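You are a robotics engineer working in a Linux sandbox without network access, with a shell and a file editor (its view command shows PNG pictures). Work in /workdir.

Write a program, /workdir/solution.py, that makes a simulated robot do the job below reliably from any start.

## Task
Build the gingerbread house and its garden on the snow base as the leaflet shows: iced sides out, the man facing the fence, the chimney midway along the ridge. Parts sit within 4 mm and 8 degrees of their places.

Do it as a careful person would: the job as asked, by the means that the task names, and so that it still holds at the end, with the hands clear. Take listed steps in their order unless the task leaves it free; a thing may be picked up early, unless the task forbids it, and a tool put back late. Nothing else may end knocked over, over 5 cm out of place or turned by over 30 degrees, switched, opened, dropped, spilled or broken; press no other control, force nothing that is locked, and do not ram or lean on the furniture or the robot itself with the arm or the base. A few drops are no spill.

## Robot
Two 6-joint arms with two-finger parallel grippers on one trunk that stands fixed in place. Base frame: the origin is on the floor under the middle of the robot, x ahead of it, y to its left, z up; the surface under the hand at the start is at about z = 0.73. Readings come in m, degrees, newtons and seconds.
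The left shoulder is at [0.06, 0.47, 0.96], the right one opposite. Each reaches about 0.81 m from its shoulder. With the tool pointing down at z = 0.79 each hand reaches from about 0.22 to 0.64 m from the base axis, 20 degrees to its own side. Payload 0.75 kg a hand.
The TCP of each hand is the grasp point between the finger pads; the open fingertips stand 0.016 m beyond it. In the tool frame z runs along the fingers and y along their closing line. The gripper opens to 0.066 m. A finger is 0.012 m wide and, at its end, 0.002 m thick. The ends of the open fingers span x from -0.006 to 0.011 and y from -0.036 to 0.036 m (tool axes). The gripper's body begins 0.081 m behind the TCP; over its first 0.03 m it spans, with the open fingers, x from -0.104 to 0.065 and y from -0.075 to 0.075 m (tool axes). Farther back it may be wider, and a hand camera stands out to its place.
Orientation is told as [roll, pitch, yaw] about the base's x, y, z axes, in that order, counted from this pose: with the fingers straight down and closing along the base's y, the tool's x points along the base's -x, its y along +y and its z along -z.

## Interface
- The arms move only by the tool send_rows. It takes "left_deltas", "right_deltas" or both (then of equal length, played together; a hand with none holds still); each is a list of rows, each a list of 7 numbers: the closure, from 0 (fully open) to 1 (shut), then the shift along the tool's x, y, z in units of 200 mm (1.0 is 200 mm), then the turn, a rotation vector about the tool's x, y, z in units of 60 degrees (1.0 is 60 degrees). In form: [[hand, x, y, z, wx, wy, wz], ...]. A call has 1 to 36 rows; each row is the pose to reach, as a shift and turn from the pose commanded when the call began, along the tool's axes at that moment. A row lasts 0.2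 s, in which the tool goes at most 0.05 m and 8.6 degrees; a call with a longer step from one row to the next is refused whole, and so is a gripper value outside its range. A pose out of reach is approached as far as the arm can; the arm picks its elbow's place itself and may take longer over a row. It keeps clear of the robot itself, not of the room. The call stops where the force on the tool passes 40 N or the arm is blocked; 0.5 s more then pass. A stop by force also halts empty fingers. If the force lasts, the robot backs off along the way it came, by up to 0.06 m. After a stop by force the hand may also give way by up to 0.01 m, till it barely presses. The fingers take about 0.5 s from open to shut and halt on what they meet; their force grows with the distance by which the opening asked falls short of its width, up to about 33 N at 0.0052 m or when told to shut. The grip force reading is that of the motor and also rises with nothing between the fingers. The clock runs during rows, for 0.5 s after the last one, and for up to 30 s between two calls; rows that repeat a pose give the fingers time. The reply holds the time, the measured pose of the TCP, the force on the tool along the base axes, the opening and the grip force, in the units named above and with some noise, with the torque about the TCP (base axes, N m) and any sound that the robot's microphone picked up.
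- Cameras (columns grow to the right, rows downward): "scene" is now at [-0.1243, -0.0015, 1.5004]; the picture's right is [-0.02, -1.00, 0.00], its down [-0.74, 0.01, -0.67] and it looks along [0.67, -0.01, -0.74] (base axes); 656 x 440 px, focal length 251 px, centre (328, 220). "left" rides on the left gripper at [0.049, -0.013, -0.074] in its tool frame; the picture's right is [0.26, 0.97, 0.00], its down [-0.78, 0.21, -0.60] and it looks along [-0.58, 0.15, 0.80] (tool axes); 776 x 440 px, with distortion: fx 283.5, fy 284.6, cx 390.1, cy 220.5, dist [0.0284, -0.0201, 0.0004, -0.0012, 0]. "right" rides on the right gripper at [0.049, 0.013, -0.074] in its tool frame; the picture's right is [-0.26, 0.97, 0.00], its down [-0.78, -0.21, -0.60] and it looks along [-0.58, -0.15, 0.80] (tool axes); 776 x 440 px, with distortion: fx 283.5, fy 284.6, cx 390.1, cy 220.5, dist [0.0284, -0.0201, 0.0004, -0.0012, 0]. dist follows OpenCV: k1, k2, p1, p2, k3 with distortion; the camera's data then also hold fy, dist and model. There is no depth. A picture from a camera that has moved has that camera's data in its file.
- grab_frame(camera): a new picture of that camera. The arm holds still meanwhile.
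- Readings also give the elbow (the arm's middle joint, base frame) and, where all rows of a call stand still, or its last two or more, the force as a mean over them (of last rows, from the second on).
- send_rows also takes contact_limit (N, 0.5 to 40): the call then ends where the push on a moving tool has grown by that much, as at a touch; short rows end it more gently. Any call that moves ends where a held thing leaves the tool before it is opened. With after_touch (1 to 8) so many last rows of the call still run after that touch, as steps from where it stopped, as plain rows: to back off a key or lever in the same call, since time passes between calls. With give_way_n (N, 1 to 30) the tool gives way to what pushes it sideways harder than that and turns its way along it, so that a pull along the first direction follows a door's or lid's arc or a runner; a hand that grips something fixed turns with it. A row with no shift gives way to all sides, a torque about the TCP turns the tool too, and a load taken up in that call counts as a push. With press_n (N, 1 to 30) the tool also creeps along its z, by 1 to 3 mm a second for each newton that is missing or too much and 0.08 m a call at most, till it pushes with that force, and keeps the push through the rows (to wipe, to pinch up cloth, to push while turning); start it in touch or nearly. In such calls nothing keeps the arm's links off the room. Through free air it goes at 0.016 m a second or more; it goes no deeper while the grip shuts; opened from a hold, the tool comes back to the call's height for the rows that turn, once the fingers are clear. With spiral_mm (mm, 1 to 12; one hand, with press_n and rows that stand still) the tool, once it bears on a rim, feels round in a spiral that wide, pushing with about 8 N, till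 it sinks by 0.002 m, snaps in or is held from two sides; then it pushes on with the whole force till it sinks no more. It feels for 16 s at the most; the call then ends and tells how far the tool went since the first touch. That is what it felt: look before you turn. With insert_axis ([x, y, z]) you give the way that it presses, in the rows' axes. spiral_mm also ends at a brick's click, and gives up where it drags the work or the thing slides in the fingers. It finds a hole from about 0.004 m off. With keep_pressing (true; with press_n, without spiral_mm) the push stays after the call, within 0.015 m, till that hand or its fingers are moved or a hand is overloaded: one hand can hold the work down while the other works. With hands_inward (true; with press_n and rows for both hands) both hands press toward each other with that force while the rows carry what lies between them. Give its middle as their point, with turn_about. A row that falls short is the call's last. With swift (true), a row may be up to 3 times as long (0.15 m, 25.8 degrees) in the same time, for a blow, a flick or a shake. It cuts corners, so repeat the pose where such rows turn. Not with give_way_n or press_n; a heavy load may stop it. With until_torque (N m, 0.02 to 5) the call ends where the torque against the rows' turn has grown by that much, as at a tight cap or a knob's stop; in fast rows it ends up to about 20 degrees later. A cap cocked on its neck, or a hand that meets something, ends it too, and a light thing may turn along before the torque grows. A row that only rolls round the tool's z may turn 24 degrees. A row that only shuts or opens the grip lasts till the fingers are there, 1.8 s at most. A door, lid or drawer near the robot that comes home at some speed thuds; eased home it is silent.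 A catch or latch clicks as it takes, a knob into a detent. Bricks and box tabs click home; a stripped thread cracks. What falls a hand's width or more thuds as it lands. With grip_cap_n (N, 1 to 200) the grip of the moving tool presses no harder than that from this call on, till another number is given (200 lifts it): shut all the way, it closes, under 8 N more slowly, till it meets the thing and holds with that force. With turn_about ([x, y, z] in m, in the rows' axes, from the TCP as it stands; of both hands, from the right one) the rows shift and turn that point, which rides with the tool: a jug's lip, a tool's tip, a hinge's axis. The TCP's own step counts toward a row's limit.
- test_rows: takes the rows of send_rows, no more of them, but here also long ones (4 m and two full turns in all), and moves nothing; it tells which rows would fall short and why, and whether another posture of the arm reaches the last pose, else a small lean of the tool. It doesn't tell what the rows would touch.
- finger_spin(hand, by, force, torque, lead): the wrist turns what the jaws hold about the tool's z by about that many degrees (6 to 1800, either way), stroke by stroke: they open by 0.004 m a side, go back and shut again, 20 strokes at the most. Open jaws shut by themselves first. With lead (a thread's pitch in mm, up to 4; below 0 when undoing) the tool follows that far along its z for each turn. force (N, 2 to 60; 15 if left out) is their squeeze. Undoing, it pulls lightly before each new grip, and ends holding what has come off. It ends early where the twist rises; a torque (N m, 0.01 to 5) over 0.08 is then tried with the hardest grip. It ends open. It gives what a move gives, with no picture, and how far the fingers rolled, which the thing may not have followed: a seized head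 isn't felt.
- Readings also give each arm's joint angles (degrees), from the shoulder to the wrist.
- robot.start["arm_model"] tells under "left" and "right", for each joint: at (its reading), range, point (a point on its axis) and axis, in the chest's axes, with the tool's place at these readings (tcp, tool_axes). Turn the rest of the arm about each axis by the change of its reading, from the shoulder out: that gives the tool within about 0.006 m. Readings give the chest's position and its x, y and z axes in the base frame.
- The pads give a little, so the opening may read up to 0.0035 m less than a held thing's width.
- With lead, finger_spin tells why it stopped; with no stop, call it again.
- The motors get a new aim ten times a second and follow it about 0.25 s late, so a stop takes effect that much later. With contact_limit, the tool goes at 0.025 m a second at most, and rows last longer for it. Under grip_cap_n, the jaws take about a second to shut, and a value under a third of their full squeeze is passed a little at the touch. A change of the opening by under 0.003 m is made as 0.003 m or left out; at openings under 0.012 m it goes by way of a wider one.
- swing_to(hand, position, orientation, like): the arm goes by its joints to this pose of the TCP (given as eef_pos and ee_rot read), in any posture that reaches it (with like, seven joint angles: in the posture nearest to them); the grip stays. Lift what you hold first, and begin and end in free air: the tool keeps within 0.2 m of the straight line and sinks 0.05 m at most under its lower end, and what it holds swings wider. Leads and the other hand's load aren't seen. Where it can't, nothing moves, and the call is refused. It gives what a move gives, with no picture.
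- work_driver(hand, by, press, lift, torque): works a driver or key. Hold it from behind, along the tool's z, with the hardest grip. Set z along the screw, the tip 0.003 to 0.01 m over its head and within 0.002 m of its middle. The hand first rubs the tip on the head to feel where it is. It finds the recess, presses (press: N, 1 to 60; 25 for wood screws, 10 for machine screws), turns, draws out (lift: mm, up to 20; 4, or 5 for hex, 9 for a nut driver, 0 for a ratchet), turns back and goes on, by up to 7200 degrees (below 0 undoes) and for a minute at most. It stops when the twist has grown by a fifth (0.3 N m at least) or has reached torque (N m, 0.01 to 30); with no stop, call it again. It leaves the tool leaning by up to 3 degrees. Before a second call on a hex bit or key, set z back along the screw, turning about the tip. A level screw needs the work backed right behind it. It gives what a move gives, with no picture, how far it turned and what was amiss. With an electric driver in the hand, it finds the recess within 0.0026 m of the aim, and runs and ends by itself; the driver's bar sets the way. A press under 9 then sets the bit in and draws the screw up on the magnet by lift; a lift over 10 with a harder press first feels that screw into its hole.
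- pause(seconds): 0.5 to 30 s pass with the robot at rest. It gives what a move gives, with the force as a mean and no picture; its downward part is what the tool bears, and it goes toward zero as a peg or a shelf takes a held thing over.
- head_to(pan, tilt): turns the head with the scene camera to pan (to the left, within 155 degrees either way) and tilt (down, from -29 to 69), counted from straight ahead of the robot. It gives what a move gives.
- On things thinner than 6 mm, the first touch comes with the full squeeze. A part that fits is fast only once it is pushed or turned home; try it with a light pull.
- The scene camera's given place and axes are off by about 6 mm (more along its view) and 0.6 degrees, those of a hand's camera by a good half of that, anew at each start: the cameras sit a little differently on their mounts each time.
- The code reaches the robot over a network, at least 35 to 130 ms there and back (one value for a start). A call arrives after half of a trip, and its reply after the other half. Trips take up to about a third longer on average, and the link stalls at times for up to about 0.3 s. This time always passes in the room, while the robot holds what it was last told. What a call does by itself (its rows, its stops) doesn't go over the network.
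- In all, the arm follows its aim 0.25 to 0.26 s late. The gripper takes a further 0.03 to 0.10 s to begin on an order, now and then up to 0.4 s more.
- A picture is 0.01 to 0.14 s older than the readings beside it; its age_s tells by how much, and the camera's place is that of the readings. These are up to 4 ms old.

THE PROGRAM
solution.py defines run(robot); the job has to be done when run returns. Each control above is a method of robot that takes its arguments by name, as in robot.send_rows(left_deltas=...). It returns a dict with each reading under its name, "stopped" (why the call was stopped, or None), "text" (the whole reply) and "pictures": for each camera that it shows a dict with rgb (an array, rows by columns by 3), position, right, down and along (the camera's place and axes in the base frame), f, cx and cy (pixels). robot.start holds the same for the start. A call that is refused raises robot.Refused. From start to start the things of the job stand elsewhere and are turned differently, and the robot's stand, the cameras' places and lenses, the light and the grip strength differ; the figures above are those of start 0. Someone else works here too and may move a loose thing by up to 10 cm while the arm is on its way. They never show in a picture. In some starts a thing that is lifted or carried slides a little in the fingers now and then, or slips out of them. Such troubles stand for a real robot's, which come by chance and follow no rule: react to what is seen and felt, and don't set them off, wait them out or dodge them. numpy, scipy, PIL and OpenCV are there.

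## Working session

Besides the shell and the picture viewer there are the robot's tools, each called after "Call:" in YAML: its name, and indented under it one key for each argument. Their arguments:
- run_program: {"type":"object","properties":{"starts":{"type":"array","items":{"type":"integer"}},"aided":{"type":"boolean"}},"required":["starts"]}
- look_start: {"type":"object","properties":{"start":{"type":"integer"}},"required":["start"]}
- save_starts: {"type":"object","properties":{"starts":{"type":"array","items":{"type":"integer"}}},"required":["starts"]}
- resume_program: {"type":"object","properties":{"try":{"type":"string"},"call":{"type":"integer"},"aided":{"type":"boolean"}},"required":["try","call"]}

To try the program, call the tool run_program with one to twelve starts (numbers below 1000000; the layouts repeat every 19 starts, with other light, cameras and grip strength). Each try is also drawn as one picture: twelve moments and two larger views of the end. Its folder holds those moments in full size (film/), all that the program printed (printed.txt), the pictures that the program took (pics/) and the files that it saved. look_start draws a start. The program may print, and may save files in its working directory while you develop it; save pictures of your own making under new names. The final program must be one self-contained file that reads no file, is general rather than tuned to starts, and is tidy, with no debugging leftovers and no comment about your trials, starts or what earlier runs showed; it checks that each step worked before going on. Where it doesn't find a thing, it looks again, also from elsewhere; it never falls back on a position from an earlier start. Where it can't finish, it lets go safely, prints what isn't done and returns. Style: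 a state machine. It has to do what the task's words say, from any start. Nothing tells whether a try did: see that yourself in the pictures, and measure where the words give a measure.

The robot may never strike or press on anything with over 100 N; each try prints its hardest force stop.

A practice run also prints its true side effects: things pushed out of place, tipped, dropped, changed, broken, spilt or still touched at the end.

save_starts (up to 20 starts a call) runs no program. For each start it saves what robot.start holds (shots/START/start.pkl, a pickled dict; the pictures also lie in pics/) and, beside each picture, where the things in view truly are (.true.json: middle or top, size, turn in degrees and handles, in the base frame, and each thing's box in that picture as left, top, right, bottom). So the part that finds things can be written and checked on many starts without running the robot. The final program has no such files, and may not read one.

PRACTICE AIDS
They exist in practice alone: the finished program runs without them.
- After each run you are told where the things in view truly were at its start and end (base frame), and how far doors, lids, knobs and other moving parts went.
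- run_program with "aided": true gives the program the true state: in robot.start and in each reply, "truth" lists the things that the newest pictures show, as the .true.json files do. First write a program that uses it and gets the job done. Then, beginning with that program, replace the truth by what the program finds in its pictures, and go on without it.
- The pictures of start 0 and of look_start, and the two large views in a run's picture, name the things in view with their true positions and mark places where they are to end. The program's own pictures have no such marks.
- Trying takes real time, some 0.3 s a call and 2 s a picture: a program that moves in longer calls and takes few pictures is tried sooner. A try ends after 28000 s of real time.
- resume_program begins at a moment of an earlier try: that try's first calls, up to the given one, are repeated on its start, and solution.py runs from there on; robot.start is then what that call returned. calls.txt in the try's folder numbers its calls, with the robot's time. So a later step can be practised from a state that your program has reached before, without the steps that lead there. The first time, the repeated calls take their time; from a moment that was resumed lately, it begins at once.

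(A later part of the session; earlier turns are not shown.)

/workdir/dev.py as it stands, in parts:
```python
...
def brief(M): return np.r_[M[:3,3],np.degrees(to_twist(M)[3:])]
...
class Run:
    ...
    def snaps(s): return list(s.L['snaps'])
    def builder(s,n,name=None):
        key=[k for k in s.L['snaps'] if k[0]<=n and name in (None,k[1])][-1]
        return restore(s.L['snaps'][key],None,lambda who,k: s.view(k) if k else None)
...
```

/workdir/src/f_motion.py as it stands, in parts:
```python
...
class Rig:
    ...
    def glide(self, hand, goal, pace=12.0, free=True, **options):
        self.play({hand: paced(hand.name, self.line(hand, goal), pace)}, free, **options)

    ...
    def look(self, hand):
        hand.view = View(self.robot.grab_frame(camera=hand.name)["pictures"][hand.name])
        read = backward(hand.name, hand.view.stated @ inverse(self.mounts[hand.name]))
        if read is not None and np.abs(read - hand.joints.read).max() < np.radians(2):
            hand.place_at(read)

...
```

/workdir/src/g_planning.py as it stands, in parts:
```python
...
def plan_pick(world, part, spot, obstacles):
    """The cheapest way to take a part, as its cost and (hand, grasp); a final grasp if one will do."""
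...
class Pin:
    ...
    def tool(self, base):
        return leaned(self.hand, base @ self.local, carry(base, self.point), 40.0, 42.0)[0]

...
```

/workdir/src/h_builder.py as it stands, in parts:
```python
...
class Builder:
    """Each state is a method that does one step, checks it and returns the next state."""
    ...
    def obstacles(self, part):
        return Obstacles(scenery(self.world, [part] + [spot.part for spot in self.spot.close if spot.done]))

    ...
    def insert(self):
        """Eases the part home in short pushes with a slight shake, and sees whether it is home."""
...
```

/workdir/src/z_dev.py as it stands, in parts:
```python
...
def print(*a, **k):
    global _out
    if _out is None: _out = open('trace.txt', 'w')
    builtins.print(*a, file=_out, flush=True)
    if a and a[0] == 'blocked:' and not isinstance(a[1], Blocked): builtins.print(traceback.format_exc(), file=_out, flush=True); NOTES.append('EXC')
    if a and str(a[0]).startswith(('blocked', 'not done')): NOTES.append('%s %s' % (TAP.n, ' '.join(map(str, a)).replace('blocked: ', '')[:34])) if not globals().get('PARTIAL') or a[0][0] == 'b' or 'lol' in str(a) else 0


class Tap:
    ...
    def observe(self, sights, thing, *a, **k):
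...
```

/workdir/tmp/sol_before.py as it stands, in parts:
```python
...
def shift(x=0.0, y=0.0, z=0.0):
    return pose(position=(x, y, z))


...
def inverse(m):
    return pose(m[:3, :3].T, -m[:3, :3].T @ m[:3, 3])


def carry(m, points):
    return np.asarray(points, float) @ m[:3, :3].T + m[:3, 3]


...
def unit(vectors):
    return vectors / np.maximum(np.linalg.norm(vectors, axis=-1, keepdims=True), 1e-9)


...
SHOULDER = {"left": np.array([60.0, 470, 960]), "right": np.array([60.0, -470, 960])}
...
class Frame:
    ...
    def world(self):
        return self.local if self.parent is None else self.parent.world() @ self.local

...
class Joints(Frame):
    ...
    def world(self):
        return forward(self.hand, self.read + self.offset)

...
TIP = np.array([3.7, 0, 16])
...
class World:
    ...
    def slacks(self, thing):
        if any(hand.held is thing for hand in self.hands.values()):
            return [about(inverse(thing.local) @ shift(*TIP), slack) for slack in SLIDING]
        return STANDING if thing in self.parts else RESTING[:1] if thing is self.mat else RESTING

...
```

```bash
cd /workdir && cat > tmp/e1.py <<'E'
import sys; sys.path.insert(0,'/workdir')
from dev import *
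R=Run('061_start346')
print([k for k in R.snaps() if 555<k[0]<570][:5])
B=R.builder(564,'choose'); W=B.world
lol=[p for p in W.parts if p.name=='lollipop']
for p in lol: print(p.located, brief(p.world()), p.parent.name if p.parent else None)
blk=W.racks['block']; print(brief(blk.world()), brief(W.mat.world()), brief(W.racks['garden rack'].world()))
part=[p for p in lol if p.world()[1,3]<-150][0]
print('in block frame', brief(inverse(blk.world())@part.world()))
hand=W.hands['right']
ev=W.observe([hand],blk,W.slacks(blk)); print(ev,brief(blk.world()))
print('in block frame', brief(inverse(blk.world())@part.world()))
spot=B.wanted
print(spot.name, plan_pick(W,part,spot,B.obstacles(part)))
E
python3 tmp/e1.py; ls exp; sed -n 1,200p src/z_dev.py | head -120
```

```text
[(560, 'inspect'), (562, 'choose'), (564, 'choose')]
True [569.29 -20.34 798.2   -3.1    0.22 168.14] base
True [ 683.87 -212.81  738.87   25.29 -115.87  113.36] mat
[ 681.52 -295.66  764.31   -0.09   -0.11   -0.97] [546.38  21.5  735.28  -0.15   0.23  -0.98] [ 523.83 -290.4   749.31   -0.14    0.08   -1.05]
in block frame [   0.89   82.92  -25.32   26.48 -116.07  113.78]
12.06135740045138 [ 659.93 -281.18  764.39   -0.1    -0.14   -3.07]
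in block frame [  20.14   69.51  -25.59   28.8  -116.39  114.96]
left lollipop (inf, None)
arm.py
basefit.py
dbg1.py
dbg2.py
dry.py
e1.py
e2.py
e3.py
e4.py
e5.py
faces.py
fact_an.py
fingfit.py
h1.py
hops.py
hops2.py
jumps.py
k1.py
k2.py
kin.py
lag.py
lib.py
lol1.py
lol2.py
lol3.py
lol4.sh
lolcases.py
lolchain.py
lolfeas.py
lolmap.py
lyfeas.py
nud.py
offs.py
only2.py
p1.py
p2.py
p3.py
pinchfeas.py
probe1.py
probe2.py
probe_fit.py
probe_fit2.py
probe_fit3.py
s1.py
t1.py
t2.py
t3.py
t4.py
taus.py
v1.py
v2.py
v3.py
v4.py
v5.py
vis.py
x_drop.py
x_drop2.py
x_fact.py
x_fake.py
x_lean.py
x_lol.py
x_right.py
x_search.py
x_slide.py
x_slide1.py
x_slide2.py
x_still.py
x_wrist.py
# ================================================================ development recorder
import pickle, time, traceback, sys, builtins, io, zlib, base64
np.set_printoptions(precision=1, suppress=True, linewidth=200)
LOG = dict(calls=[], obs=[], states=[], snaps={})
TRUTH = {}
NOTES = []
_T0 = time.time()
_out = None


def print(*a, **k):
    global _out
    if _out is None: _out = open('trace.txt', 'w')
    builtins.print(*a, file=_out, flush=True)
    if a and a[0] == 'blocked:' and not isinstance(a[1], Blocked): builtins.print(traceback.format_exc(), file=_out, flush=True); NOTES.append('EXC')
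    if a and str(a[0]).startswith(('blocked', 'not done')): NOTES.append('%s %s' % (TAP.n, ' '.join(map(str, a)).replace('blocked: ', '')[:34])) if not globals().get('PARTIAL') or a[0][0] == 'b' or 'lol' in str(a) else 0


class Tap:
    def __init__(s, robot):
        s.robot, s.start, s.Refused, s.n, s.t = robot, robot.start, robot.Refused, 0, 0
        LOG['start'] = s.strip(robot.start)

    def strip(s, r):
        r = dict(r)
        if r.get('pictures'): r['pictures'] = {c: {k: v for k, v in p.items() if k != 'rgb'} for c, p in r['pictures'].items()}
        return r

    def __getattr__(s, name):
        if name.startswith('__'): raise AttributeError(name)
        def f(**kw):
            r = getattr(s.robot, name)(**kw); s.n += 1; s.t = r.get('t', s.t)
            LOG['calls'].append((name, kw, s.strip(r)))
            if name == 'grab_frame': LAST[kw['camera']] = s.n
            if r.get('truth'): TRUTH['now'] = r['truth']; TRUTH['n'] = s.n
            if r.get('stopped'): print('   STOP', s.n, r['stopped'])
            for l in r.get('text', '').split('\n'):
                if 'heard' in l: print('   TEXT', s.n, l); NOTES.append('%d %s' % (s.n, l[7:22]))
            return r
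        return f


LAST = {}
def _brief(M): return np.r_[M[:3, 3], np.degrees(to_twist(M)[3:])]
def _who(sight): return getattr(sight, 'name', 'scene')


def _true_error(spot, truth):
    """True offset of the part nearest to a spot, in the base's frame: x y z, yaw, tilt."""
    b = [t for t in truth if t['name'] == 'snow base']
    if not b: return None
    B = shift(*np.array(b[0]['centre']) * 1000 + (0, 0, 8)) @ turn(Z, b[0]['yaw'])
    key = {'wall': 'side wall', 'man': 'gingerbread man'}.get(spot.kind, spot.kind)
    pts = np.vstack([p.cloud(5.0) for p in SHAPES[spot.kind]]); want = carry(spot.local, (pts.min(0) + pts.max(0)) / 2)
    c = [(np.linalg.norm(d), d, t) for t in truth if key in t['name'] for d in [carry(inverse(B), np.array(t['centre']) * 1000) - want]]
    if not c: return None
    n, d, t = min(c, key=lambda e: e[0])
    if spot.kind == 'lollipop' and n > 190: return None
    return np.r_[d, wrap(2 * (t['yaw'] - b[0]['yaw'] - heading(spot.local))) / 2 * (spot.kind != 'lollipop'), t['tilt']]


def _wrap_observe():
    old_match, old, old_hunt, old_id = World.match, World.observe, World.hunt, World.identify
    seen = {}
    def match(self, sight, thing, slack=0.0):
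        m = old_match(self, sight, thing, slack); seen.setdefault(_who(sight), []).append(m); return m
    def observe(self, sights, thing, *a, **k):
        seen.clear()
        before = [inverse(s.camera.world()) @ thing.world() for s in sights]
        e = old(self, sights, thing, *a, **k); text = ''
        for s, b in zip(sights, before):
            now = inverse(s.camera.world()) @ thing.world(); ms = seen.get(_who(s))
            if not ms: continue
            m = min(ms[::-1], key=lambda m: gap(m.place, now)[0] + gap(m.place, now)[1] - m.evidence / 10)
            if m.expected_support < 1: continue
            d = _brief(inverse(b @ shift(*thing.middle)) @ m.place @ shift(*thing.middle))
            text += ' | #%d%s e%.0f q%.2f s%.0f z%.1f d%.1f/%.1f' % (LAST.get(_who(s), 0), _who(s)[0], m.evidence, m.quality, m.expected_support, m.surprise, np.linalg.norm(d[:3]), np.linalg.norm(d[3:]))
            px = m.outline.project(m.place)[0] if len(m.outline.points) else np.zeros((0, 2))
            LOG['obs'].append(dict(n=LAST.get(_who(s), 0), name=thing.name, px=px.astype(np.float16), fit=getattr(m, 'fitting', None), place=m.place, before=b, ok=e > 0 and m.evidence > 0))
        if text: print('      %s %s%s' % (thing.name, 'ok' if e > 0 else 'NO', text))
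        return e
    def identify(self, part, clues, near, berths):
        e = old_id(self, part, clues, near, berths); print('    berths', [round(self.fit(part, clues, b)) for b in berths]); print('    identify', part.name, 'near', near, 'e%.0f' % e, part.centre(), part.world()[:3, 2] * 10, _truth_of(part)); return e
    World.match, World.observe, World.identify = match, observe, identify


def _truth_of(part):
    key = {'wall': 'side wall', 'man': 'gingerbread man'}.get(part.name, part.name)
    c = [(np.linalg.norm(np.array(t['centre']) * 1000 - part.centre()), k, t) for k, t in enumerate(TRUTH.get('now', [])) if key in t['name']]
    return 'true %s %s %s' % (np.array(min(c)[2]['centre']) * 1000, min(c)[2]['yaw'], min(c)[2]['tilt']) if c else ''


def _statics(world):
    out = {}
    for k, t in enumerate(world.things + [world.table, world.backdrop]): out['p%d' % k] = t.pieces; out['h%d' % k] = t.hull
    return out


def _snapshot(b):
    ids = {id(v): k for k, v in _statics(b.world).items()}
    for s in (*b.world.hands.values(), b.world.head):
        if s.view is not None: ids[id(s.view)] = 'v' + _who(s)
    class P(pickle.Pickler):
        def persistent_id(s, o): return 'c:' + o.__name__ if isinstance(o, type) and o.__module__ == World.__module__ and o.__name__ in globals() else 'none' if isinstance(o, Clues) else 'robot' if o is b.rig.robot else ids.get(id(o))
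    f = io.BytesIO(); P(f).dump((b.__dict__, dict(LAST))); return zlib.compress(f.getvalue())


def restore(data, robot, view=lambda who, n: None):
    table = dict(_statics(World()), robot=robot, none=None)
    class U(pickle.Unpickler):
        def persistent_load(s, k): return globals()[k[2:]] if k[:2] == 'c:' else table.get(k)
    b = Builder.__new__(Builder); b.__dict__, last = U(io.BytesIO(zlib.decompress(data))).load()
    for s in (*b.world.hands.values(), b.world.head): s.view = view(_who(s), last.get(_who(s)))
    return b


def _wrap_state(name):
    old = getattr(Builder, name)
    def state(self, *a):
        print('%s [%s] call %d t=%.0f real=%.0f cpu=%.0f' % (name.upper(), self.spot and self.spot.name, TAP.n, TAP.t, time.time() - _T0, time.process_time()))
```

```bash
cd /workdir && sed -n 298,326p src/h_builder.py; sed -n 50,140p src/e_world.py
```

```text
    def begin_search(self):
        """Takes hints from the head's picture of where a missing part may be."""
        world, part = self.world, self.part
        cameras = self.search.cameras if part.searches else []
        part.searches += 1
        self.park(*world.hands.values())
        head = self.rig.look_around()
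        for thing in (world.mat, world.base):
            world.observe([head], thing)
        self.search = Search(world, part, self.spots, world.clues(head), cameras)
        return self.scan

    def scan(self):
        """Looks over the likeliest part of the table for a patch of the missing part's colour."""
        search = self.search
        if len(search.cameras) >= 5 * self.part.searches:
            return self.choose
        hand = self.peer(search.points, search.weights, search.cameras)
        return self.examine if search.take_in(self.world.clues(hand)) else self.scan

    def examine(self):
        """Looks at a patch from two more sides, and works out how the part lies there."""
        world, part, spot = self.world, self.part, self.spot
        clues, near = [self.search.clues], self.search.patches[-1]
        points = near + lifted(disc(0, 0, part.radius * 0.4, 8), 4)
        for _ in range(2):
            clues.append(world.clues(self.peer(points, np.ones(len(points)), [clue.camera for clue in clues])))
        part.located = world.identify(part, clues, near, self.search.berths) > 15
        if not part.located:
SLIDING = (spread((0.25, 0.1, 0.25), (0.25, 0.5, 0.12)), spread((2.5, 0.1, 2.5), (2.5, 5, 1.2)),
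           spread((7, 0.1, 7), (3, 15, 1.5)))


def gripper(tool, opening):
    return [(tool, PALM)] + [(tool @ shift(y=side * opening / 2), FINGERS[side]) for side in (-1, 1)]


class Part(Thing):
    """A piece of the kit. A lollipop is loose in its block and rolls, so it is always looked for."""

    def __init__(self, belief, kind, rack, local):
        super().__init__(belief, kind, SHAPES[kind], rack, local, spread(0.8, 1.2))
        self.radius = np.linalg.norm(self.hull.corners - self.middle, axis=1).max()
        self.colour = RED if kind == "lollipop" else GREEN if "tree" in kind else BROWN
        self.located, self.doubted, self.searches = kind != "lollipop", False, 0


class Hand:
    """The frames of one hand, from its joints to its camera."""

    def __init__(self, belief, name):
        self.name, self.opening, self.held, self.grasp = name, FULL_OPENING, None, None
        self.view, self.calibrations, self.squeeze, self.push = None, 0, 0.0, np.zeros(3)
        self.joints = Joints(belief, name)
        self.tool = Frame(belief, self.joints, np.eye(4), FLEX)
        self.camera = Frame(belief, self.tool, camera_mount(name), spread((2, 2, 4.5), 0.25))

    def place_at(self, read):
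        """Takes new joint readings; what was known of the arm's flex fades as it moves."""
        memory = np.exp(-np.linalg.norm(read - self.joints.read) / 1.5)
        self.joints.read = read
        self.tool.local = from_twist(to_twist(self.tool.local) * memory)
        self.joints.belief.loosen(self.tool, FLEX * (1 - memory ** 2), memory)

    def grips(self):
        return self.squeeze > 2.5 and self.opening > 1.5

    def solve(self, tool):
        """The joint readings at which the tool truly has this pose, or None."""
        q = backward(self.name, tool @ inverse(self.tool.local))
        return None if q is None else q - self.joints.offset

    def tool_at(self, read):
        return forward(self.name, read + self.joints.offset) @ self.tool.local

    def body(self, tool=None, opening=None):
        """The solids of the gripper and the forearm: as they are now, or for a pose of the tool."""
        tool = self.tool.world() if tool is None else tool
        solids, q = gripper(tool, self.opening if opening is None else opening), backward(self.name, tool)
        if q is not None:
            _, points, axes = chain(self.name, q)
            solids.append((pose(np.c_[np.cross(axes[2], axes[3]), axes[2], axes[3]], points[3]), ARM))
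        return solids


class World:
    """Everything on the table, and the looking that keeps its places up to date."""

    def __init__(self):
        self.belief, self.rng = Belief(), np.random.default_rng(0)
        self.hands = {name: Hand(self.belief, name) for name in HANDS}
        self.head = SimpleNamespace(view=None, camera=Frame(self.belief, None, np.eye(4), spread(6, 0.6)))
        top = TABLE_HEIGHT + MAT_THICKNESS
        mat = [Slab(rectangle(0, 0, *MAT_SIZE), -MAT_THICKNESS, 0, MAT, step=8)]
        self.mat = Thing(self.belief, "mat", mat, None, shift(470, 30, top), spread((70, 30, 3), (0.1, 0.1, 3)))
        self.base = Thing(self.belief, "base", base_shape(), self.mat, shift(z=BASE_THICKNESS), lying(80, 30))
        self.base.located, self.mat_edge = False, np.inf
        self.racks = {name: Thing(self.belief, name, pieces, self.mat, local, lying(3, 1))
                      for name, (local, pieces) in RACKS.items()}
        self.parts = [Part(self.belief, kind, self.racks[rack], local) for kind, rack, local in PACKING]
        self.things = [self.mat, self.base, *self.racks.values(), *self.parts]
        self.table, self.backdrop = (
            Thing(self.belief, name, [Slab(outline, -30, high, WOOD, step=80)], self.mat, np.eye(4), spread(0, 0))
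            for name, outline, high in (("table", rectangle(0, 0, 900, 1500), -MAT_THICKNESS),
                                        ("backdrop", rectangle(MAT_SIZE[0] / 2 + 200, 0, 160, 1500), 260)))

    def other(self, hand):
        return next(other for other in self.hands.values() if other is not hand)

    def holder(self):
        return next((hand for hand in self.hands.values() if hand.held), None)

    def slacks(self, thing):
        if any(hand.held is thing for hand in self.hands.values()):
            return [about(inverse(thing.local) @ shift(*TIP), slack) for slack in SLIDING]
        return STANDING if thing in self.parts else RESTING[:1] if thing is self.mat else RESTING

    def lose(self, part):
        part.settle(self.mat, inverse(self.mat.world()) @ part.world(), spread(5, 10))
        part.located, part.searches = False, 0
```

```bash
cd /workdir && cat exp/x_lol.py | head -40; sed -n 120,200p src/z_dev.py; cat build.sh; sed -n 295,312p src/b_shapes.py; sed -n 18,36p src/e_world.py
```

```text
def dev_setup(b):
    for s in b.spots:
        if s.kind != 'lollipop': s.tries = TRIES
    left = [30]
    def review(b):
        if not left[0]: return b.finish
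        left[0] -= 1
        b.attempts.clear()
        for s in b.spots:
            if s.kind == 'lollipop': s.done, s.tries = False, 0
        return b.choose
    Builder.review = review
    count = [0]
    def balance(b):
        count[0] += 1; mode = count[0] % 2; hand = b.hand
        print('LODGE')
        if mode:
            b.rig.grip(hand, 3.6, grip_cap_n=3); print('      soft', hand.opening, hand.squeeze)
        hand.held = None
        b.rig.nudge(hand, b.part.local[:3, 3], b.seat()[:3, 3], [Z])
        hand.held = b.part
        return b.release
    Builder.balance = balance
MAX_CALLS = 620
PARTIAL = True
        print('%s [%s] call %d t=%.0f real=%.0f cpu=%.0f' % (name.upper(), self.spot and self.spot.name, TAP.n, TAP.t, time.time() - _T0, time.process_time()))
        LOG['states'].append((name, self.spot and self.spot.name, TAP.n))
        if name in ('choose', 'steer', 'back_off', 'examine', 'scan', 'inspect', 'post') and not globals().get('DRY'): LOG['snaps'].setdefault((TAP.n, name), _snapshot(self))
        if name in ('note_drop', 'hand_over', 'set_down', 'press', 'present') or name == 'survey' and TAP.n: NOTES.append('%d %s %s' % (TAP.n, name[:4], self.part and self.part.name[:5]))
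        r = old(self, *a)
        if r and r.__name__ == 'approach': print('    grasp', self.hand.name, _brief(self.grasp.tool), round(self.grasp.cost, 1), 'final' * self.grasp.final, self.part.centre())
        if name in ('grip', 'post', 'align', 'insert') and self.hand.held: print('    held', _brief(inverse(self.hand.grasp.tool @ shift(*TIP)) @ inverse(self.part.local) @ shift(*TIP)), round(self.hand.opening, 1))
        if name == 'inspect' and self.part.parent is self.world.base:
            mine = carry(self.part.local, self.part.middle) - carry(self.spot.nearest(self.part.local), self.part.middle)
            print('    RESULT', self.spot.name, self.spot.done, 'jams', self.jams, np.array(self.spot.error(self.part, self.world.base)), mine, 'true', _true_error(self.spot, TRUTH.get('now', [])))
            if (not self.spot.done or self.jams > 2) and not globals().get("PARTIAL"): NOTES.append('%d %s j%d%s' % (TAP.n, self.spot.name[:10], self.jams, '' if self.spot.done else ' BAD'))
        if name == 'review': print('    errors', [(s.name[:9], *np.round(s.error(s.part, self.world.base), 1).tolist()) for s in self.spots if s.part])
        if name in ('take_bearings', 'slide_base'): print('    base', _brief(self.world.base.world()), [(t['centre'], t['yaw']) for t in TRUTH.get('now', []) if 'base' in t['name']][:1])
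        if TAP.n > globals().get('MAX_CALLS', 3200): return None
        return r
    state.__name__ = name
    setattr(Builder, name, state)


def _wrap_short():
    old = Builder.short_of_seat
    def short(self):
        r = old(self); seat = self.seat() @ shift(*self.spot.lead)
        print('      seat #%d' % TAP.n, _brief(inverse(seat) @ self.part.world() @ shift(*self.spot.lead)), LOG['calls'][-1][2].get(self.hand.name + '_contact_force', ''))
        return r
    Builder.short_of_seat = short
    old_nudge = Rig.nudge
    def nudge(self, hand, point, goal, way, *more):
        n = TAP.n
        def miss():
            d = carry(hand.tool.world(), point) - goal; u = np.linalg.svd(np.array(way))[2][len(way):]; return u @ d
        a = miss(); old_nudge(self, hand, point, goal, way, *more); print('      nudge #%d' % TAP.n, TAP.n - n, a, miss())
    Rig.nudge = nudge
    old_release = Builder.release
    def release(self):
        if self.part.name == 'lollipop':
            hand, held = self.hand, self.part.local; B = inverse(self.world.base.world() @ self.spot.local); L = B @ hand.tool.world() @ held; old_grip = self.rig.grip
            def grip(h, opening, **k):
                del self.rig.grip; old_grip(h, opening, **k); M = B @ hand.tool.world() @ held
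                print('      snug ball', L[:3, 3], 'tip', carry(L, (0, 0, -58))[:2], 'hop', (M - L)[:3, 3], 'x', (B @ hand.tool.world())[:2, 0], 'bias', self.spot.let_go[:2, 3])
            self.rig.grip = grip
        return old_release(self)
    Builder.release = release


def run(robot):
    global TAP
    TAP = Tap(robot); _wrap_observe(); _wrap_short()
    src = Builder.__dict__
    names = list(src)
    for name in names[names.index('survey'):]:
        if callable(src[name]) and not name.startswith('_'): _wrap_state(name)
    if 'RESUME' in globals():
        b = restore(base64.b64decode(RESUME[0]), TAP); first = getattr(b, RESUME[1])
        for h in b.world.hands.values(): b.rig.look(h)
    else:
        b = Builder(TAP); first = b.survey
    try:
        b.run(globals().get('dev_setup', lambda b: None)(b) or first)
    except Exception:
        print(traceback.format_exc()); NOTES.append(traceback.format_exc()[-300:])
    finally:
        try:
            TAP.grab_frame(camera='scene')
            errs = {s.name: _true_error(s, TRUTH.get('now', [])) for s in b.spots}
            for k, e in errs.items(): print('FINAL', k, e)
            bad = [k[:10] for k, e in errs.items() if e is not None and np.linalg.norm(e[:3]) < 60 and (np.linalg.norm(e[:3]) > 4 or abs(e[3]) > 8 or abs(e[4] - 45 * ('roof' in k)) > 8)]
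        except Exception: bad = ['?']
        pickle.dump(LOG, open('log.pkl', 'wb'))
        builtins.print('NOTES', '; '.join(NOTES)[-700:]); builtins.print('OFF', bad, 'calls', TAP.n, 't', TAP.t, 'real %.0f cpu %.0f' % (time.time() - _T0, time.process_time()))
#!/bin/sh
# build.sh [final] [extra file]
cd /workdir
if [ "$1" = final ]; then cat src/[a-y]_*.py > solution.py; else cat src/[a-z]_*.py $1 > solution.py; fi
python3 -c "import solution"


def lollipop_shape():
    """Its origin is the middle of the ball and its stick runs along -z."""
    band = Slab(disc(0, 0, 11.5, 32), -3, 3, WHITE, marks=[(RED, disc(0, 0, 10.5, 32))], both_faces=True)
    return [Ball(10.85, RED), band, Slab(disc(0, 0, 2), -58, -10, STICK)]


def base_shape():
    outline = mirrored(arc(123, -97, 15, -90, 0, 6), arc(123, 97, 15, 0, 90, 6))
    holes, marks = [rectangle(-36, -52, 19.6, 8)], []
    for s in (-1, 1):
        holes += [rectangle(s * 45, 35, 8, 53.6), rectangle(s * 102, -40, 29.6, 8),
                  rectangle(s * 56, -95, 45.6, 8), disc(s * 108, 70, 2.7, 8)]
        marks += [(RED, disc(s * 108, 70, 8)), (WHITE, disc(s * 108, 70, 4))]
    marks += [(PINK, disc(2 * (-1) ** k, -22 - 19 * k, 7)) for k in range(5)]
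    return [Slab(outline, -12, 0, WHITE, holes, marks, flank=SHADE, step=2.5),
            Slab(outline, -16, -12, RED, step=4)]

# The racks stand on the mat, and the parts are packed into them like this.
RACKS = {
    "plate rack": (shift(5, 300, 14), rack_shape(300, 150, [rectangle(x, 0, 8, 128) for x in range(-130, 131, 52)])),
    "garden rack": (shift(-11, -313, 14), rack_shape(250, 200, [rectangle(x, 0, 8, 180) for x in (-105, -40, 25)]
                                                  + [rectangle(90, 57, 8, 66)])),
    "block": (shift(145, -315.5, 30), [Slab(rectangle(0, 0, 24, 105), -30, 0, WHITE, flank=SHADE,
                                            holes=[disc(0, y, 2.7, 8) for y in (-32.5, 32.5)])])}
PACKING = [("wall", "plate rack", standing(-130, 0, -3, -90)), ("wall", "plate rack", standing(-78, 0, -3, -90)),
           ("roof", "plate rack", standing(-26, 0, -14, -90)), ("roof", "plate rack", standing(26, 0, -14, -90)),
           ("back gable", "plate rack", standing(78, 0, -14, -90)),
           ("front gable", "plate rack", standing(130, 0, -14, -90)),
           ("chimney", "garden rack", standing(95, -45, 0, -90)), ("man", "garden rack", standing(90, 57, -3, -90))]
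for side in (-1, 1):
    PACKING += [("fence", "garden rack", standing(-105, 49 * side, -3, -90)),
                ("forked tree", "garden rack", standing(-40, 45 * side, -3, -90)),
                ("pointed tree", "garden rack", standing(25, 45 * side, -14, -90)),
                ("lollipop", "block", shift(0, 32.5 * side, 28))]
```

```bash
cd /workdir && cat > exp/x_bind.py <<'E'
def dev_setup(b):
    for s in b.spots:
        if s.kind != 'lollipop': s.tries = 99
    old = Builder.withdraw
    def withdraw(b, hand, way):
        part = b.part
        if not (hand.held and part.name == 'lollipop' and part.world()[2, 2] > 0.9 and part.world()[1, 3] < -150): return old(b, hand, way)
        start, rig = hand.tool.world(), b.rig
        tip = carry(start, TIP); outward = unit((tip - SHOULDER[hand.name]) * (1, 1, 0)); side = np.cross(Z, outward)
        print('BIND start', tip, part.world()[:3, 2] * 57, hand.push)
        for bias, lat in ((0, 0), (3, 0), (6, 0), (9, 0), (0, 4), (0, -4), (3, 4), (3, -4), (0, 0), (-3, 0), (4, 0), (-6, 0), (4, 0), (-9, 0), (4, 0)):
            a = carry(hand.tool.world(), TIP) - tip
            with suppress(Blocked):
                rig.glide(hand, shift(*Z * 22 + outward * bias + side * lat) @ start, pace=6.0, free=False)
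            d = carry(hand.tool.world(), TIP) - tip
            print('BIND', bias, lat, 'from', np.array([a @ outward, a @ side, a[2]]), 'to', np.array([d @ outward, d @ side, d[2]]), 'F', np.array([hand.push @ outward, hand.push @ side, hand.push[2]]))
            with suppress(Blocked):
                rig.glide(hand, shift(z=2) @ start, pace=4.0, free=False)
        rig.look(hand)
        raise SystemExit
    Builder.withdraw = withdraw
    oldrun = Builder.run
    def run(b, state):
        with suppress(SystemExit): oldrun(b, state)
    b.run = lambda state: run(b, state)
MAX_CALLS = 260
PARTIAL = True
E
sed -i 's/        b.run(globals().get(.dev_setup., lambda b: None)(b) or first)/        first = globals().get("dev_setup", lambda b: None)(b) or first; b.run(first)/' src/z_dev.py && grep -n "dev_setup" src/z_dev.py && python3 - <<'E'
import re
s=open('/workdir/exp/x_bind.py').read()
s=s.replace("    b.run = lambda state: run(b, state)\n","    Builder.run = run\n")
open('/workdir/exp/x_bind.py','w').write(s)
E
./build.sh exp/x_bind.py
```

```text
178:        first = globals().get("dev_setup", lambda b: None)(b) or first; b.run(first)
```

Call:
run_program:
  starts: [346,2,213,6,120,102]

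```text
start 346: the program ran to its end; ended at 295 s after 151 calls; force stops 0; side effects: house pop is still touched; house pop does not stay where it was left; picture: runs/062_start346/film.png
truly, at the start (base frame, m): snow base middle [0.471, 0.028, 0.746], turned -131.0 degrees; gingerbread side wall middle [0.407, 0.335, 0.776], turned -90.0 degrees; gingerbread side wall middle [0.459, 0.335, 0.776], turned -90.0 degrees; gingerbread front gable middle [0.667, 0.335, 0.797], turned -90.0 degrees; gingerbread back gable middle [0.615, 0.335, 0.797], turned -90.0 degrees; gingerbread roof panel middle [0.511, 0.335, 0.784], turned -90.0 degrees; gingerbread roof panel middle [0.563, 0.335, 0.784], turned -90.0 degrees; gingerbread chimney middle [0.617, -0.325, 0.773], turned -90.0 degrees; forked tree half middle [0.482, -0.235, 0.771], turned -90.0 degrees; pointed tree half middle [0.547, -0.235, 0.774], turned -90.0 degrees; forked tree half middle [0.482, -0.325, 0.771], turned -90.0 degrees; pointed tree half middle [0.547, -0.325, 0.774], turned -90.0 degrees; gingerbread fence middle [0.417, -0.231, 0.76], turned -90.0 degrees; gingerbread fence middle [0.417, -0.329, 0.76], turned -90.0 degrees; gingerbread man middle [0.612, -0.223, 0.771], turned -90.0 degrees; red lollipop middle [0.679, -0.315, 0.772], turned -90.0 degrees
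truly, at the end (base frame, m): snow base middle [0.449, 0.006, 0.746], turned -37.0 degrees; gingerbread side wall middle [0.407, 0.335, 0.776], turned -90.0 degrees; gingerbread side wall middle [0.459, 0.335, 0.776], turned -90.0 degrees; gingerbread front gable middle [0.667, 0.335, 0.797], turned -90.0 degrees; gingerbread back gable middle [0.615, 0.335, 0.797], turned -90.0 degrees; gingerbread roof panel middle [0.511, 0.335, 0.784], turned -90.0 degrees; gingerbread roof panel middle [0.563, 0.335, 0.784], turned -90.0 degrees; gingerbread chimney middle [0.617, -0.325, 0.773], turned -90.0 degrees; forked tree half middle [0.482, -0.235, 0.771], turned -90.0 degrees; pointed tree half middle [0.547, -0.235, 0.774], turned -90.0 degrees; forked tree half middle [0.482, -0.325, 0.771], turned -90.0 degrees; pointed tree half middle [0.547, -0.325, 0.774], turned -90.0 degrees; gingerbread fence middle [0.417, -0.231, 0.76], turned -90.0 degrees; gingerbread fence middle [0.417, -0.329, 0.76], turned -90.0 degrees; gingerbread man middle [0.612, -0.223, 0.771], turned -90.0 degrees; red lollipop middle [0.681, -0.315, 0.787], turned -87.0 degrees
NOTES 60 the arm fell short; 66 surv None
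OFF [] calls 151 t 294.8 real 442 cpu 41

start 2: the program ran to its end; ended at 212 s after 107 calls; force stops 0; side effects: house pop is still touched; house pop does not stay where it was left; picture: runs/062_start2/film.png
truly, at the start (base frame, m): snow base middle [0.449, -0.002, 0.746], turned -117.0 degrees; gingerbread side wall middle [0.357, 0.335, 0.776], turned -90.0 degrees; gingerbread side wall middle [0.409, 0.335, 0.776], turned -90.0 degrees; gingerbread front gable middle [0.617, 0.335, 0.797], turned -90.0 degrees; gingerbread back gable middle [0.565, 0.335, 0.797], turned -90.0 degrees; gingerbread roof panel middle [0.461, 0.335, 0.784], turned -90.0 degrees; gingerbread roof panel middle [0.513, 0.335, 0.784], turned -90.0 degrees; gingerbread chimney middle [0.567, -0.325, 0.773], turned -90.0 degrees; forked tree half middle [0.432, -0.235, 0.771], turned -90.0 degrees; pointed tree half middle [0.497, -0.235, 0.774], turned -90.0 degrees; forked tree half middle [0.432, -0.325, 0.771], turned -90.0 degrees; pointed tree half middle [0.497, -0.325, 0.774], turned -90.0 degrees; gingerbread fence middle [0.367, -0.231, 0.76], turned -90.0 degrees; gingerbread fence middle [0.367, -0.329, 0.76], turned -90.0 degrees; gingerbread man middle [0.562, -0.223, 0.771], turned -90.0 degrees; red lollipop middle [0.629, -0.315, 0.772], turned -90.0 degrees
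truly, at the end (base frame, m): snow base middle [0.427, -0.002, 0.746], turned -38.0 degrees; gingerbread side wall middle [0.357, 0.335, 0.776], turned -90.0 degrees; gingerbread side wall middle [0.409, 0.335, 0.776], turned -90.0 degrees; gingerbread front gable middle [0.617, 0.335, 0.797], turned -90.0 degrees; gingerbread back gable middle [0.565, 0.335, 0.797], turned -90.0 degrees; gingerbread roof panel middle [0.461, 0.335, 0.784], turned -90.0 degrees; gingerbread roof panel middle [0.513, 0.335, 0.784], turned -90.0 degrees; gingerbread chimney middle [0.567, -0.325, 0.773], turned -90.0 degrees; forked tree half middle [0.432, -0.235, 0.771], turned -90.0 degrees; pointed tree half middle [0.497, -0.235, 0.774], turned -90.0 degrees; forked tree half middle [0.432, -0.325, 0.771], turned -90.0 degrees; pointed tree half middle [0.497, -0.325, 0.774], turned -90.0 degrees; gingerbread fence middle [0.367, -0.231, 0.76], turned -90.0 degrees; gingerbread fence middle [0.367, -0.329, 0.76], turned -90.0 degrees; gingerbread man middle [0.562, -0.223, 0.771], turned -90.0 degrees; red lollipop middle [0.629, -0.315, 0.772], turned -90.0 degrees
NOTES 
OFF [] calls 107 t 212.0 real 339 cpu 30

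start 213: the program ran to its end; ended at 265 s after 134 calls; force stops 0; side effects: house pop is still touched; picture: runs/062_start213/film.png
truly, at the start (base frame, m): snow base middle [0.471, 0.028, 0.746], turned -131.0 degrees; gingerbread side wall middle [0.407, 0.335, 0.776], turned -90.0 degrees; gingerbread side wall middle [0.459, 0.335, 0.776], turned -90.0 degrees; gingerbread front gable middle [0.667, 0.335, 0.797], turned -90.0 degrees; gingerbread back gable middle [0.615, 0.335, 0.797], turned -90.0 degrees; gingerbread roof panel middle [0.511, 0.335, 0.784], turned -90.0 degrees; gingerbread roof panel middle [0.563, 0.335, 0.784], turned -90.0 degrees; gingerbread chimney middle [0.617, -0.325, 0.773], turned -90.0 degrees; forked tree half middle [0.482, -0.235, 0.771], turned -90.0 degrees; pointed tree half middle [0.547, -0.235, 0.774], turned -90.0 degrees; forked tree half middle [0.482, -0.325, 0.771], turned -90.0 degrees; pointed tree half middle [0.547, -0.325, 0.774], turned -90.0 degrees; gingerbread fence middle [0.417, -0.231, 0.76], turned -90.0 degrees; gingerbread fence middle [0.417, -0.329, 0.76], turned -90.0 degrees; gingerbread man middle [0.612, -0.223, 0.771], turned -90.0 degrees; red lollipop middle [0.679, -0.315, 0.772], turned -90.0 degrees
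truly, at the end (base frame, m): snow base middle [0.459, 0.009, 0.746], turned -43.0 degrees; gingerbread side wall middle [0.406, 0.335, 0.776], turned -90.0 degrees; gingerbread side wall middle [0.458, 0.334, 0.776], turned -90.0 degrees; gingerbread front gable middle [0.666, 0.333, 0.797], turned -90.0 degrees; gingerbread back gable middle [0.614, 0.334, 0.797], turned -90.0 degrees; gingerbread roof panel middle [0.51, 0.334, 0.784], turned -90.0 degrees; gingerbread roof panel middle [0.562, 0.334, 0.784], turned -90.0 degrees; gingerbread chimney middle [0.57, -0.272, 0.773], turned -89.0 degrees; forked tree half middle [0.478, -0.236, 0.771], turned -90.0 degrees; pointed tree half middle [0.543, -0.236, 0.774], turned -90.0 degrees; forked tree half middle [0.478, -0.326, 0.771], turned -90.0 degrees; pointed tree half middle [0.543, -0.326, 0.774], turned -90.0 degrees; gingerbread fence middle [0.413, -0.231, 0.76], turned -90.0 degrees; gingerbread fence middle [0.413, -0.329, 0.76], turned -90.0 degrees; gingerbread man middle [0.608, -0.224, 0.771], turned -90.0 degrees; red lollipop middle [0.678, -0.314, 0.792], turned -106.0 degrees
NOTES 
OFF [] calls 134 t 264.8 real 404 cpu 37

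start 6: the program ran to its end; ended at 221 s after 109 calls; force stops 0; side effects: house pop is still touched; house pop does not stay where it was left; picture: runs/062_start6/film.png
truly, at the start (base frame, m): snow base middle [0.371, 0.117, 0.746], turned -88.0 degrees; gingerbread side wall middle [0.357, 0.335, 0.776], turned -90.0 degrees; gingerbread side wall middle [0.409, 0.335, 0.776], turned -90.0 degrees; gingerbread front gable middle [0.617, 0.335, 0.797], turned -90.0 degrees; gingerbread back gable middle [0.565, 0.335, 0.797], turned -90.0 degrees; gingerbread roof panel middle [0.461, 0.335, 0.784], turned -90.0 degrees; gingerbread roof panel middle [0.513, 0.335, 0.784], turned -90.0 degrees; gingerbread chimney middle [0.567, -0.325, 0.773], turned -90.0 degrees; forked tree half middle [0.432, -0.235, 0.771], turned -90.0 degrees; pointed tree half middle [0.497, -0.235, 0.774], turned -90.0 degrees; forked tree half middle [0.432, -0.325, 0.771], turned -90.0 degrees; pointed tree half middle [0.497, -0.325, 0.774], turned -90.0 degrees; gingerbread fence middle [0.367, -0.231, 0.76], turned -90.0 degrees; gingerbread fence middle [0.367, -0.329, 0.76], turned -90.0 degrees; gingerbread man middle [0.562, -0.223, 0.771], turned -90.0 degrees; red lollipop middle [0.629, -0.315, 0.772], turned -90.0 degrees
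truly, at the end (base frame, m): snow base middle [0.427, -0.002, 0.746], turned -40.0 degrees; gingerbread side wall middle [0.357, 0.335, 0.776], turned -90.0 degrees; gingerbread side wall middle [0.409, 0.335, 0.776], turned -90.0 degrees; gingerbread front gable middle [0.617, 0.334, 0.797], turned -90.0 degrees; gingerbread back gable middle [0.565, 0.334, 0.797], turned -90.0 degrees; gingerbread roof panel middle [0.461, 0.335, 0.784], turned -90.0 degrees; gingerbread roof panel middle [0.513, 0.335, 0.784], turned -90.0 degrees; gingerbread chimney middle [0.565, -0.326, 0.773], turned -90.0 degrees; forked tree half middle [0.43, -0.235, 0.771], turned -90.0 degrees; pointed tree half middle [0.495, -0.235, 0.774], turned -90.0 degrees; forked tree half middle [0.43, -0.325, 0.771], turned -90.0 degrees; pointed tree half middle [0.495, -0.325, 0.774], turned -90.0 degrees; gingerbread fence middle [0.365, -0.231, 0.76], turned -90.0 degrees; gingerbread fence middle [0.365, -0.329, 0.76], turned -90.0 degrees; gingerbread man middle [0.56, -0.224, 0.771], turned -90.0 degrees; red lollipop middle [0.628, -0.315, 0.782], turned -87.0 degrees
NOTES 
OFF [] calls 109 t 221.0 real 345 cpu 30

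start 120: the program ran to its end; ended at 223 s after 108 calls; force stops 0; side effects: house pop is still touched; house pop does not stay where it was left; picture: runs/062_start120/film.png
truly, at the start (base frame, m): snow base middle [0.371, 0.117, 0.746], turned -88.0 degrees; gingerbread side wall middle [0.357, 0.335, 0.776], turned -90.0 degrees; gingerbread side wall middle [0.409, 0.335, 0.776], turned -90.0 degrees; gingerbread front gable middle [0.617, 0.335, 0.797], turned -90.0 degrees; gingerbread back gable middle [0.565, 0.335, 0.797], turned -90.0 degrees; gingerbread roof panel middle [0.461, 0.335, 0.784], turned -90.0 degrees; gingerbread roof panel middle [0.513, 0.335, 0.784], turned -90.0 degrees; gingerbread chimney middle [0.567, -0.325, 0.773], turned -90.0 degrees; forked tree half middle [0.432, -0.235, 0.771], turned -90.0 degrees; pointed tree half middle [0.497, -0.235, 0.774], turned -90.0 degrees; forked tree half middle [0.432, -0.325, 0.771], turned -90.0 degrees; pointed tree half middle [0.497, -0.325, 0.774], turned -90.0 degrees; gingerbread fence middle [0.367, -0.231, 0.76], turned -90.0 degrees; gingerbread fence middle [0.367, -0.329, 0.76], turned -90.0 degrees; gingerbread man middle [0.562, -0.223, 0.771], turned -90.0 degrees; red lollipop middle [0.629, -0.315, 0.772], turned -90.0 degrees
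truly, at the end (base frame, m): snow base middle [0.425, 0.0, 0.746], turned -38.0 degrees; gingerbread side wall middle [0.357, 0.335, 0.776], turned -90.0 degrees; gingerbread side wall middle [0.409, 0.335, 0.776], turned -90.0 degrees; gingerbread front gable middle [0.617, 0.335, 0.797], turned -90.0 degrees; gingerbread back gable middle [0.565, 0.335, 0.797], turned -90.0 degrees; gingerbread roof panel middle [0.461, 0.335, 0.784], turned -90.0 degrees; gingerbread roof panel middle [0.513, 0.335, 0.784], turned -90.0 degrees; gingerbread chimney middle [0.567, -0.325, 0.773], turned -90.0 degrees; forked tree half middle [0.432, -0.235, 0.771], turned -90.0 degrees; pointed tree half middle [0.497, -0.235, 0.774], turned -90.0 degrees; forked tree half middle [0.432, -0.325, 0.771], turned -90.0 degrees; pointed tree half middle [0.497, -0.325, 0.774], turned -90.0 degrees; gingerbread fence middle [0.367, -0.231, 0.76], turned -90.0 degrees; gingerbread fence middle [0.367, -0.329, 0.76], turned -90.0 degrees; gingerbread man middle [0.562, -0.223, 0.771], turned -90.0 degrees; red lollipop middle [0.629, -0.315, 0.782], turned -84.0 degrees
NOTES 
OFF [] calls 108 t 222.9 real 338 cpu 29

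start 102: the program ran to its end; ended at 193 s after 101 calls; force stops 0; side effects: house pop is still touched; picture: runs/062_start102/film.png
truly, at the start (base frame, m): snow base middle [0.4, 0.073, 0.746], turned -50.0 degrees; gingerbread side wall middle [0.257, 0.335, 0.776], turned -90.0 degrees; gingerbread side wall middle [0.309, 0.335, 0.776], turned -90.0 degrees; gingerbread front gable middle [0.517, 0.335, 0.797], turned -90.0 degrees; gingerbread back gable middle [0.465, 0.335, 0.797], turned -90.0 degrees; gingerbread roof panel middle [0.361, 0.335, 0.784], turned -90.0 degrees; gingerbread roof panel middle [0.413, 0.335, 0.784], turned -90.0 degrees; gingerbread chimney middle [0.467, -0.325, 0.773], turned -90.0 degrees; forked tree half middle [0.332, -0.235, 0.771], turned -90.0 degrees; pointed tree half middle [0.397, -0.235, 0.774], turned -90.0 degrees; forked tree half middle [0.332, -0.325, 0.771], turned -90.0 degrees; pointed tree half middle [0.397, -0.325, 0.774], turned -90.0 degrees; gingerbread fence middle [0.267, -0.231, 0.76], turned -90.0 degrees; gingerbread fence middle [0.267, -0.329, 0.76], turned -90.0 degrees; gingerbread man middle [0.462, -0.223, 0.771], turned -90.0 degrees; red lollipop middle [0.529, -0.315, 0.772], turned -90.0 degrees
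truly, at the end (base frame, m): snow base middle [0.424, 0.004, 0.746], turned -38.0 degrees; gingerbread side wall middle [0.257, 0.335, 0.776], turned -90.0 degrees; gingerbread side wall middle [0.309, 0.335, 0.776], turned -90.0 degrees; gingerbread front gable middle [0.517, 0.335, 0.797], turned -90.0 degrees; gingerbread back gable middle [0.465, 0.335, 0.797], turned -90.0 degrees; gingerbread roof panel middle [0.361, 0.335, 0.784], turned -90.0 degrees; gingerbread roof panel middle [0.413, 0.335, 0.784], turned -90.0 degrees; gingerbread chimney middle [0.467, -0.325, 0.773], turned -90.0 degrees; forked tree half middle [0.332, -0.235, 0.771], turned -90.0 degrees; pointed tree half middle [0.397, -0.235, 0.774], turned -90.0 degrees; forked tree half middle [0.332, -0.325, 0.771], turned -90.0 degrees; pointed tree half middle [0.397, -0.325, 0.774], turned -90.0 degrees; gingerbread fence middle [0.267, -0.231, 0.76], turned -90.0 degrees; gingerbread fence middle [0.267, -0.329, 0.76], turned -90.0 degrees; gingerbread man middle [0.462, -0.223, 0.771], turned -90.0 degrees; red lollipop middle [0.53, -0.315, 0.78], turned -88.0 degrees
NOTES 
OFF [] calls 101 t 192.4 real 312 cpu 28
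```

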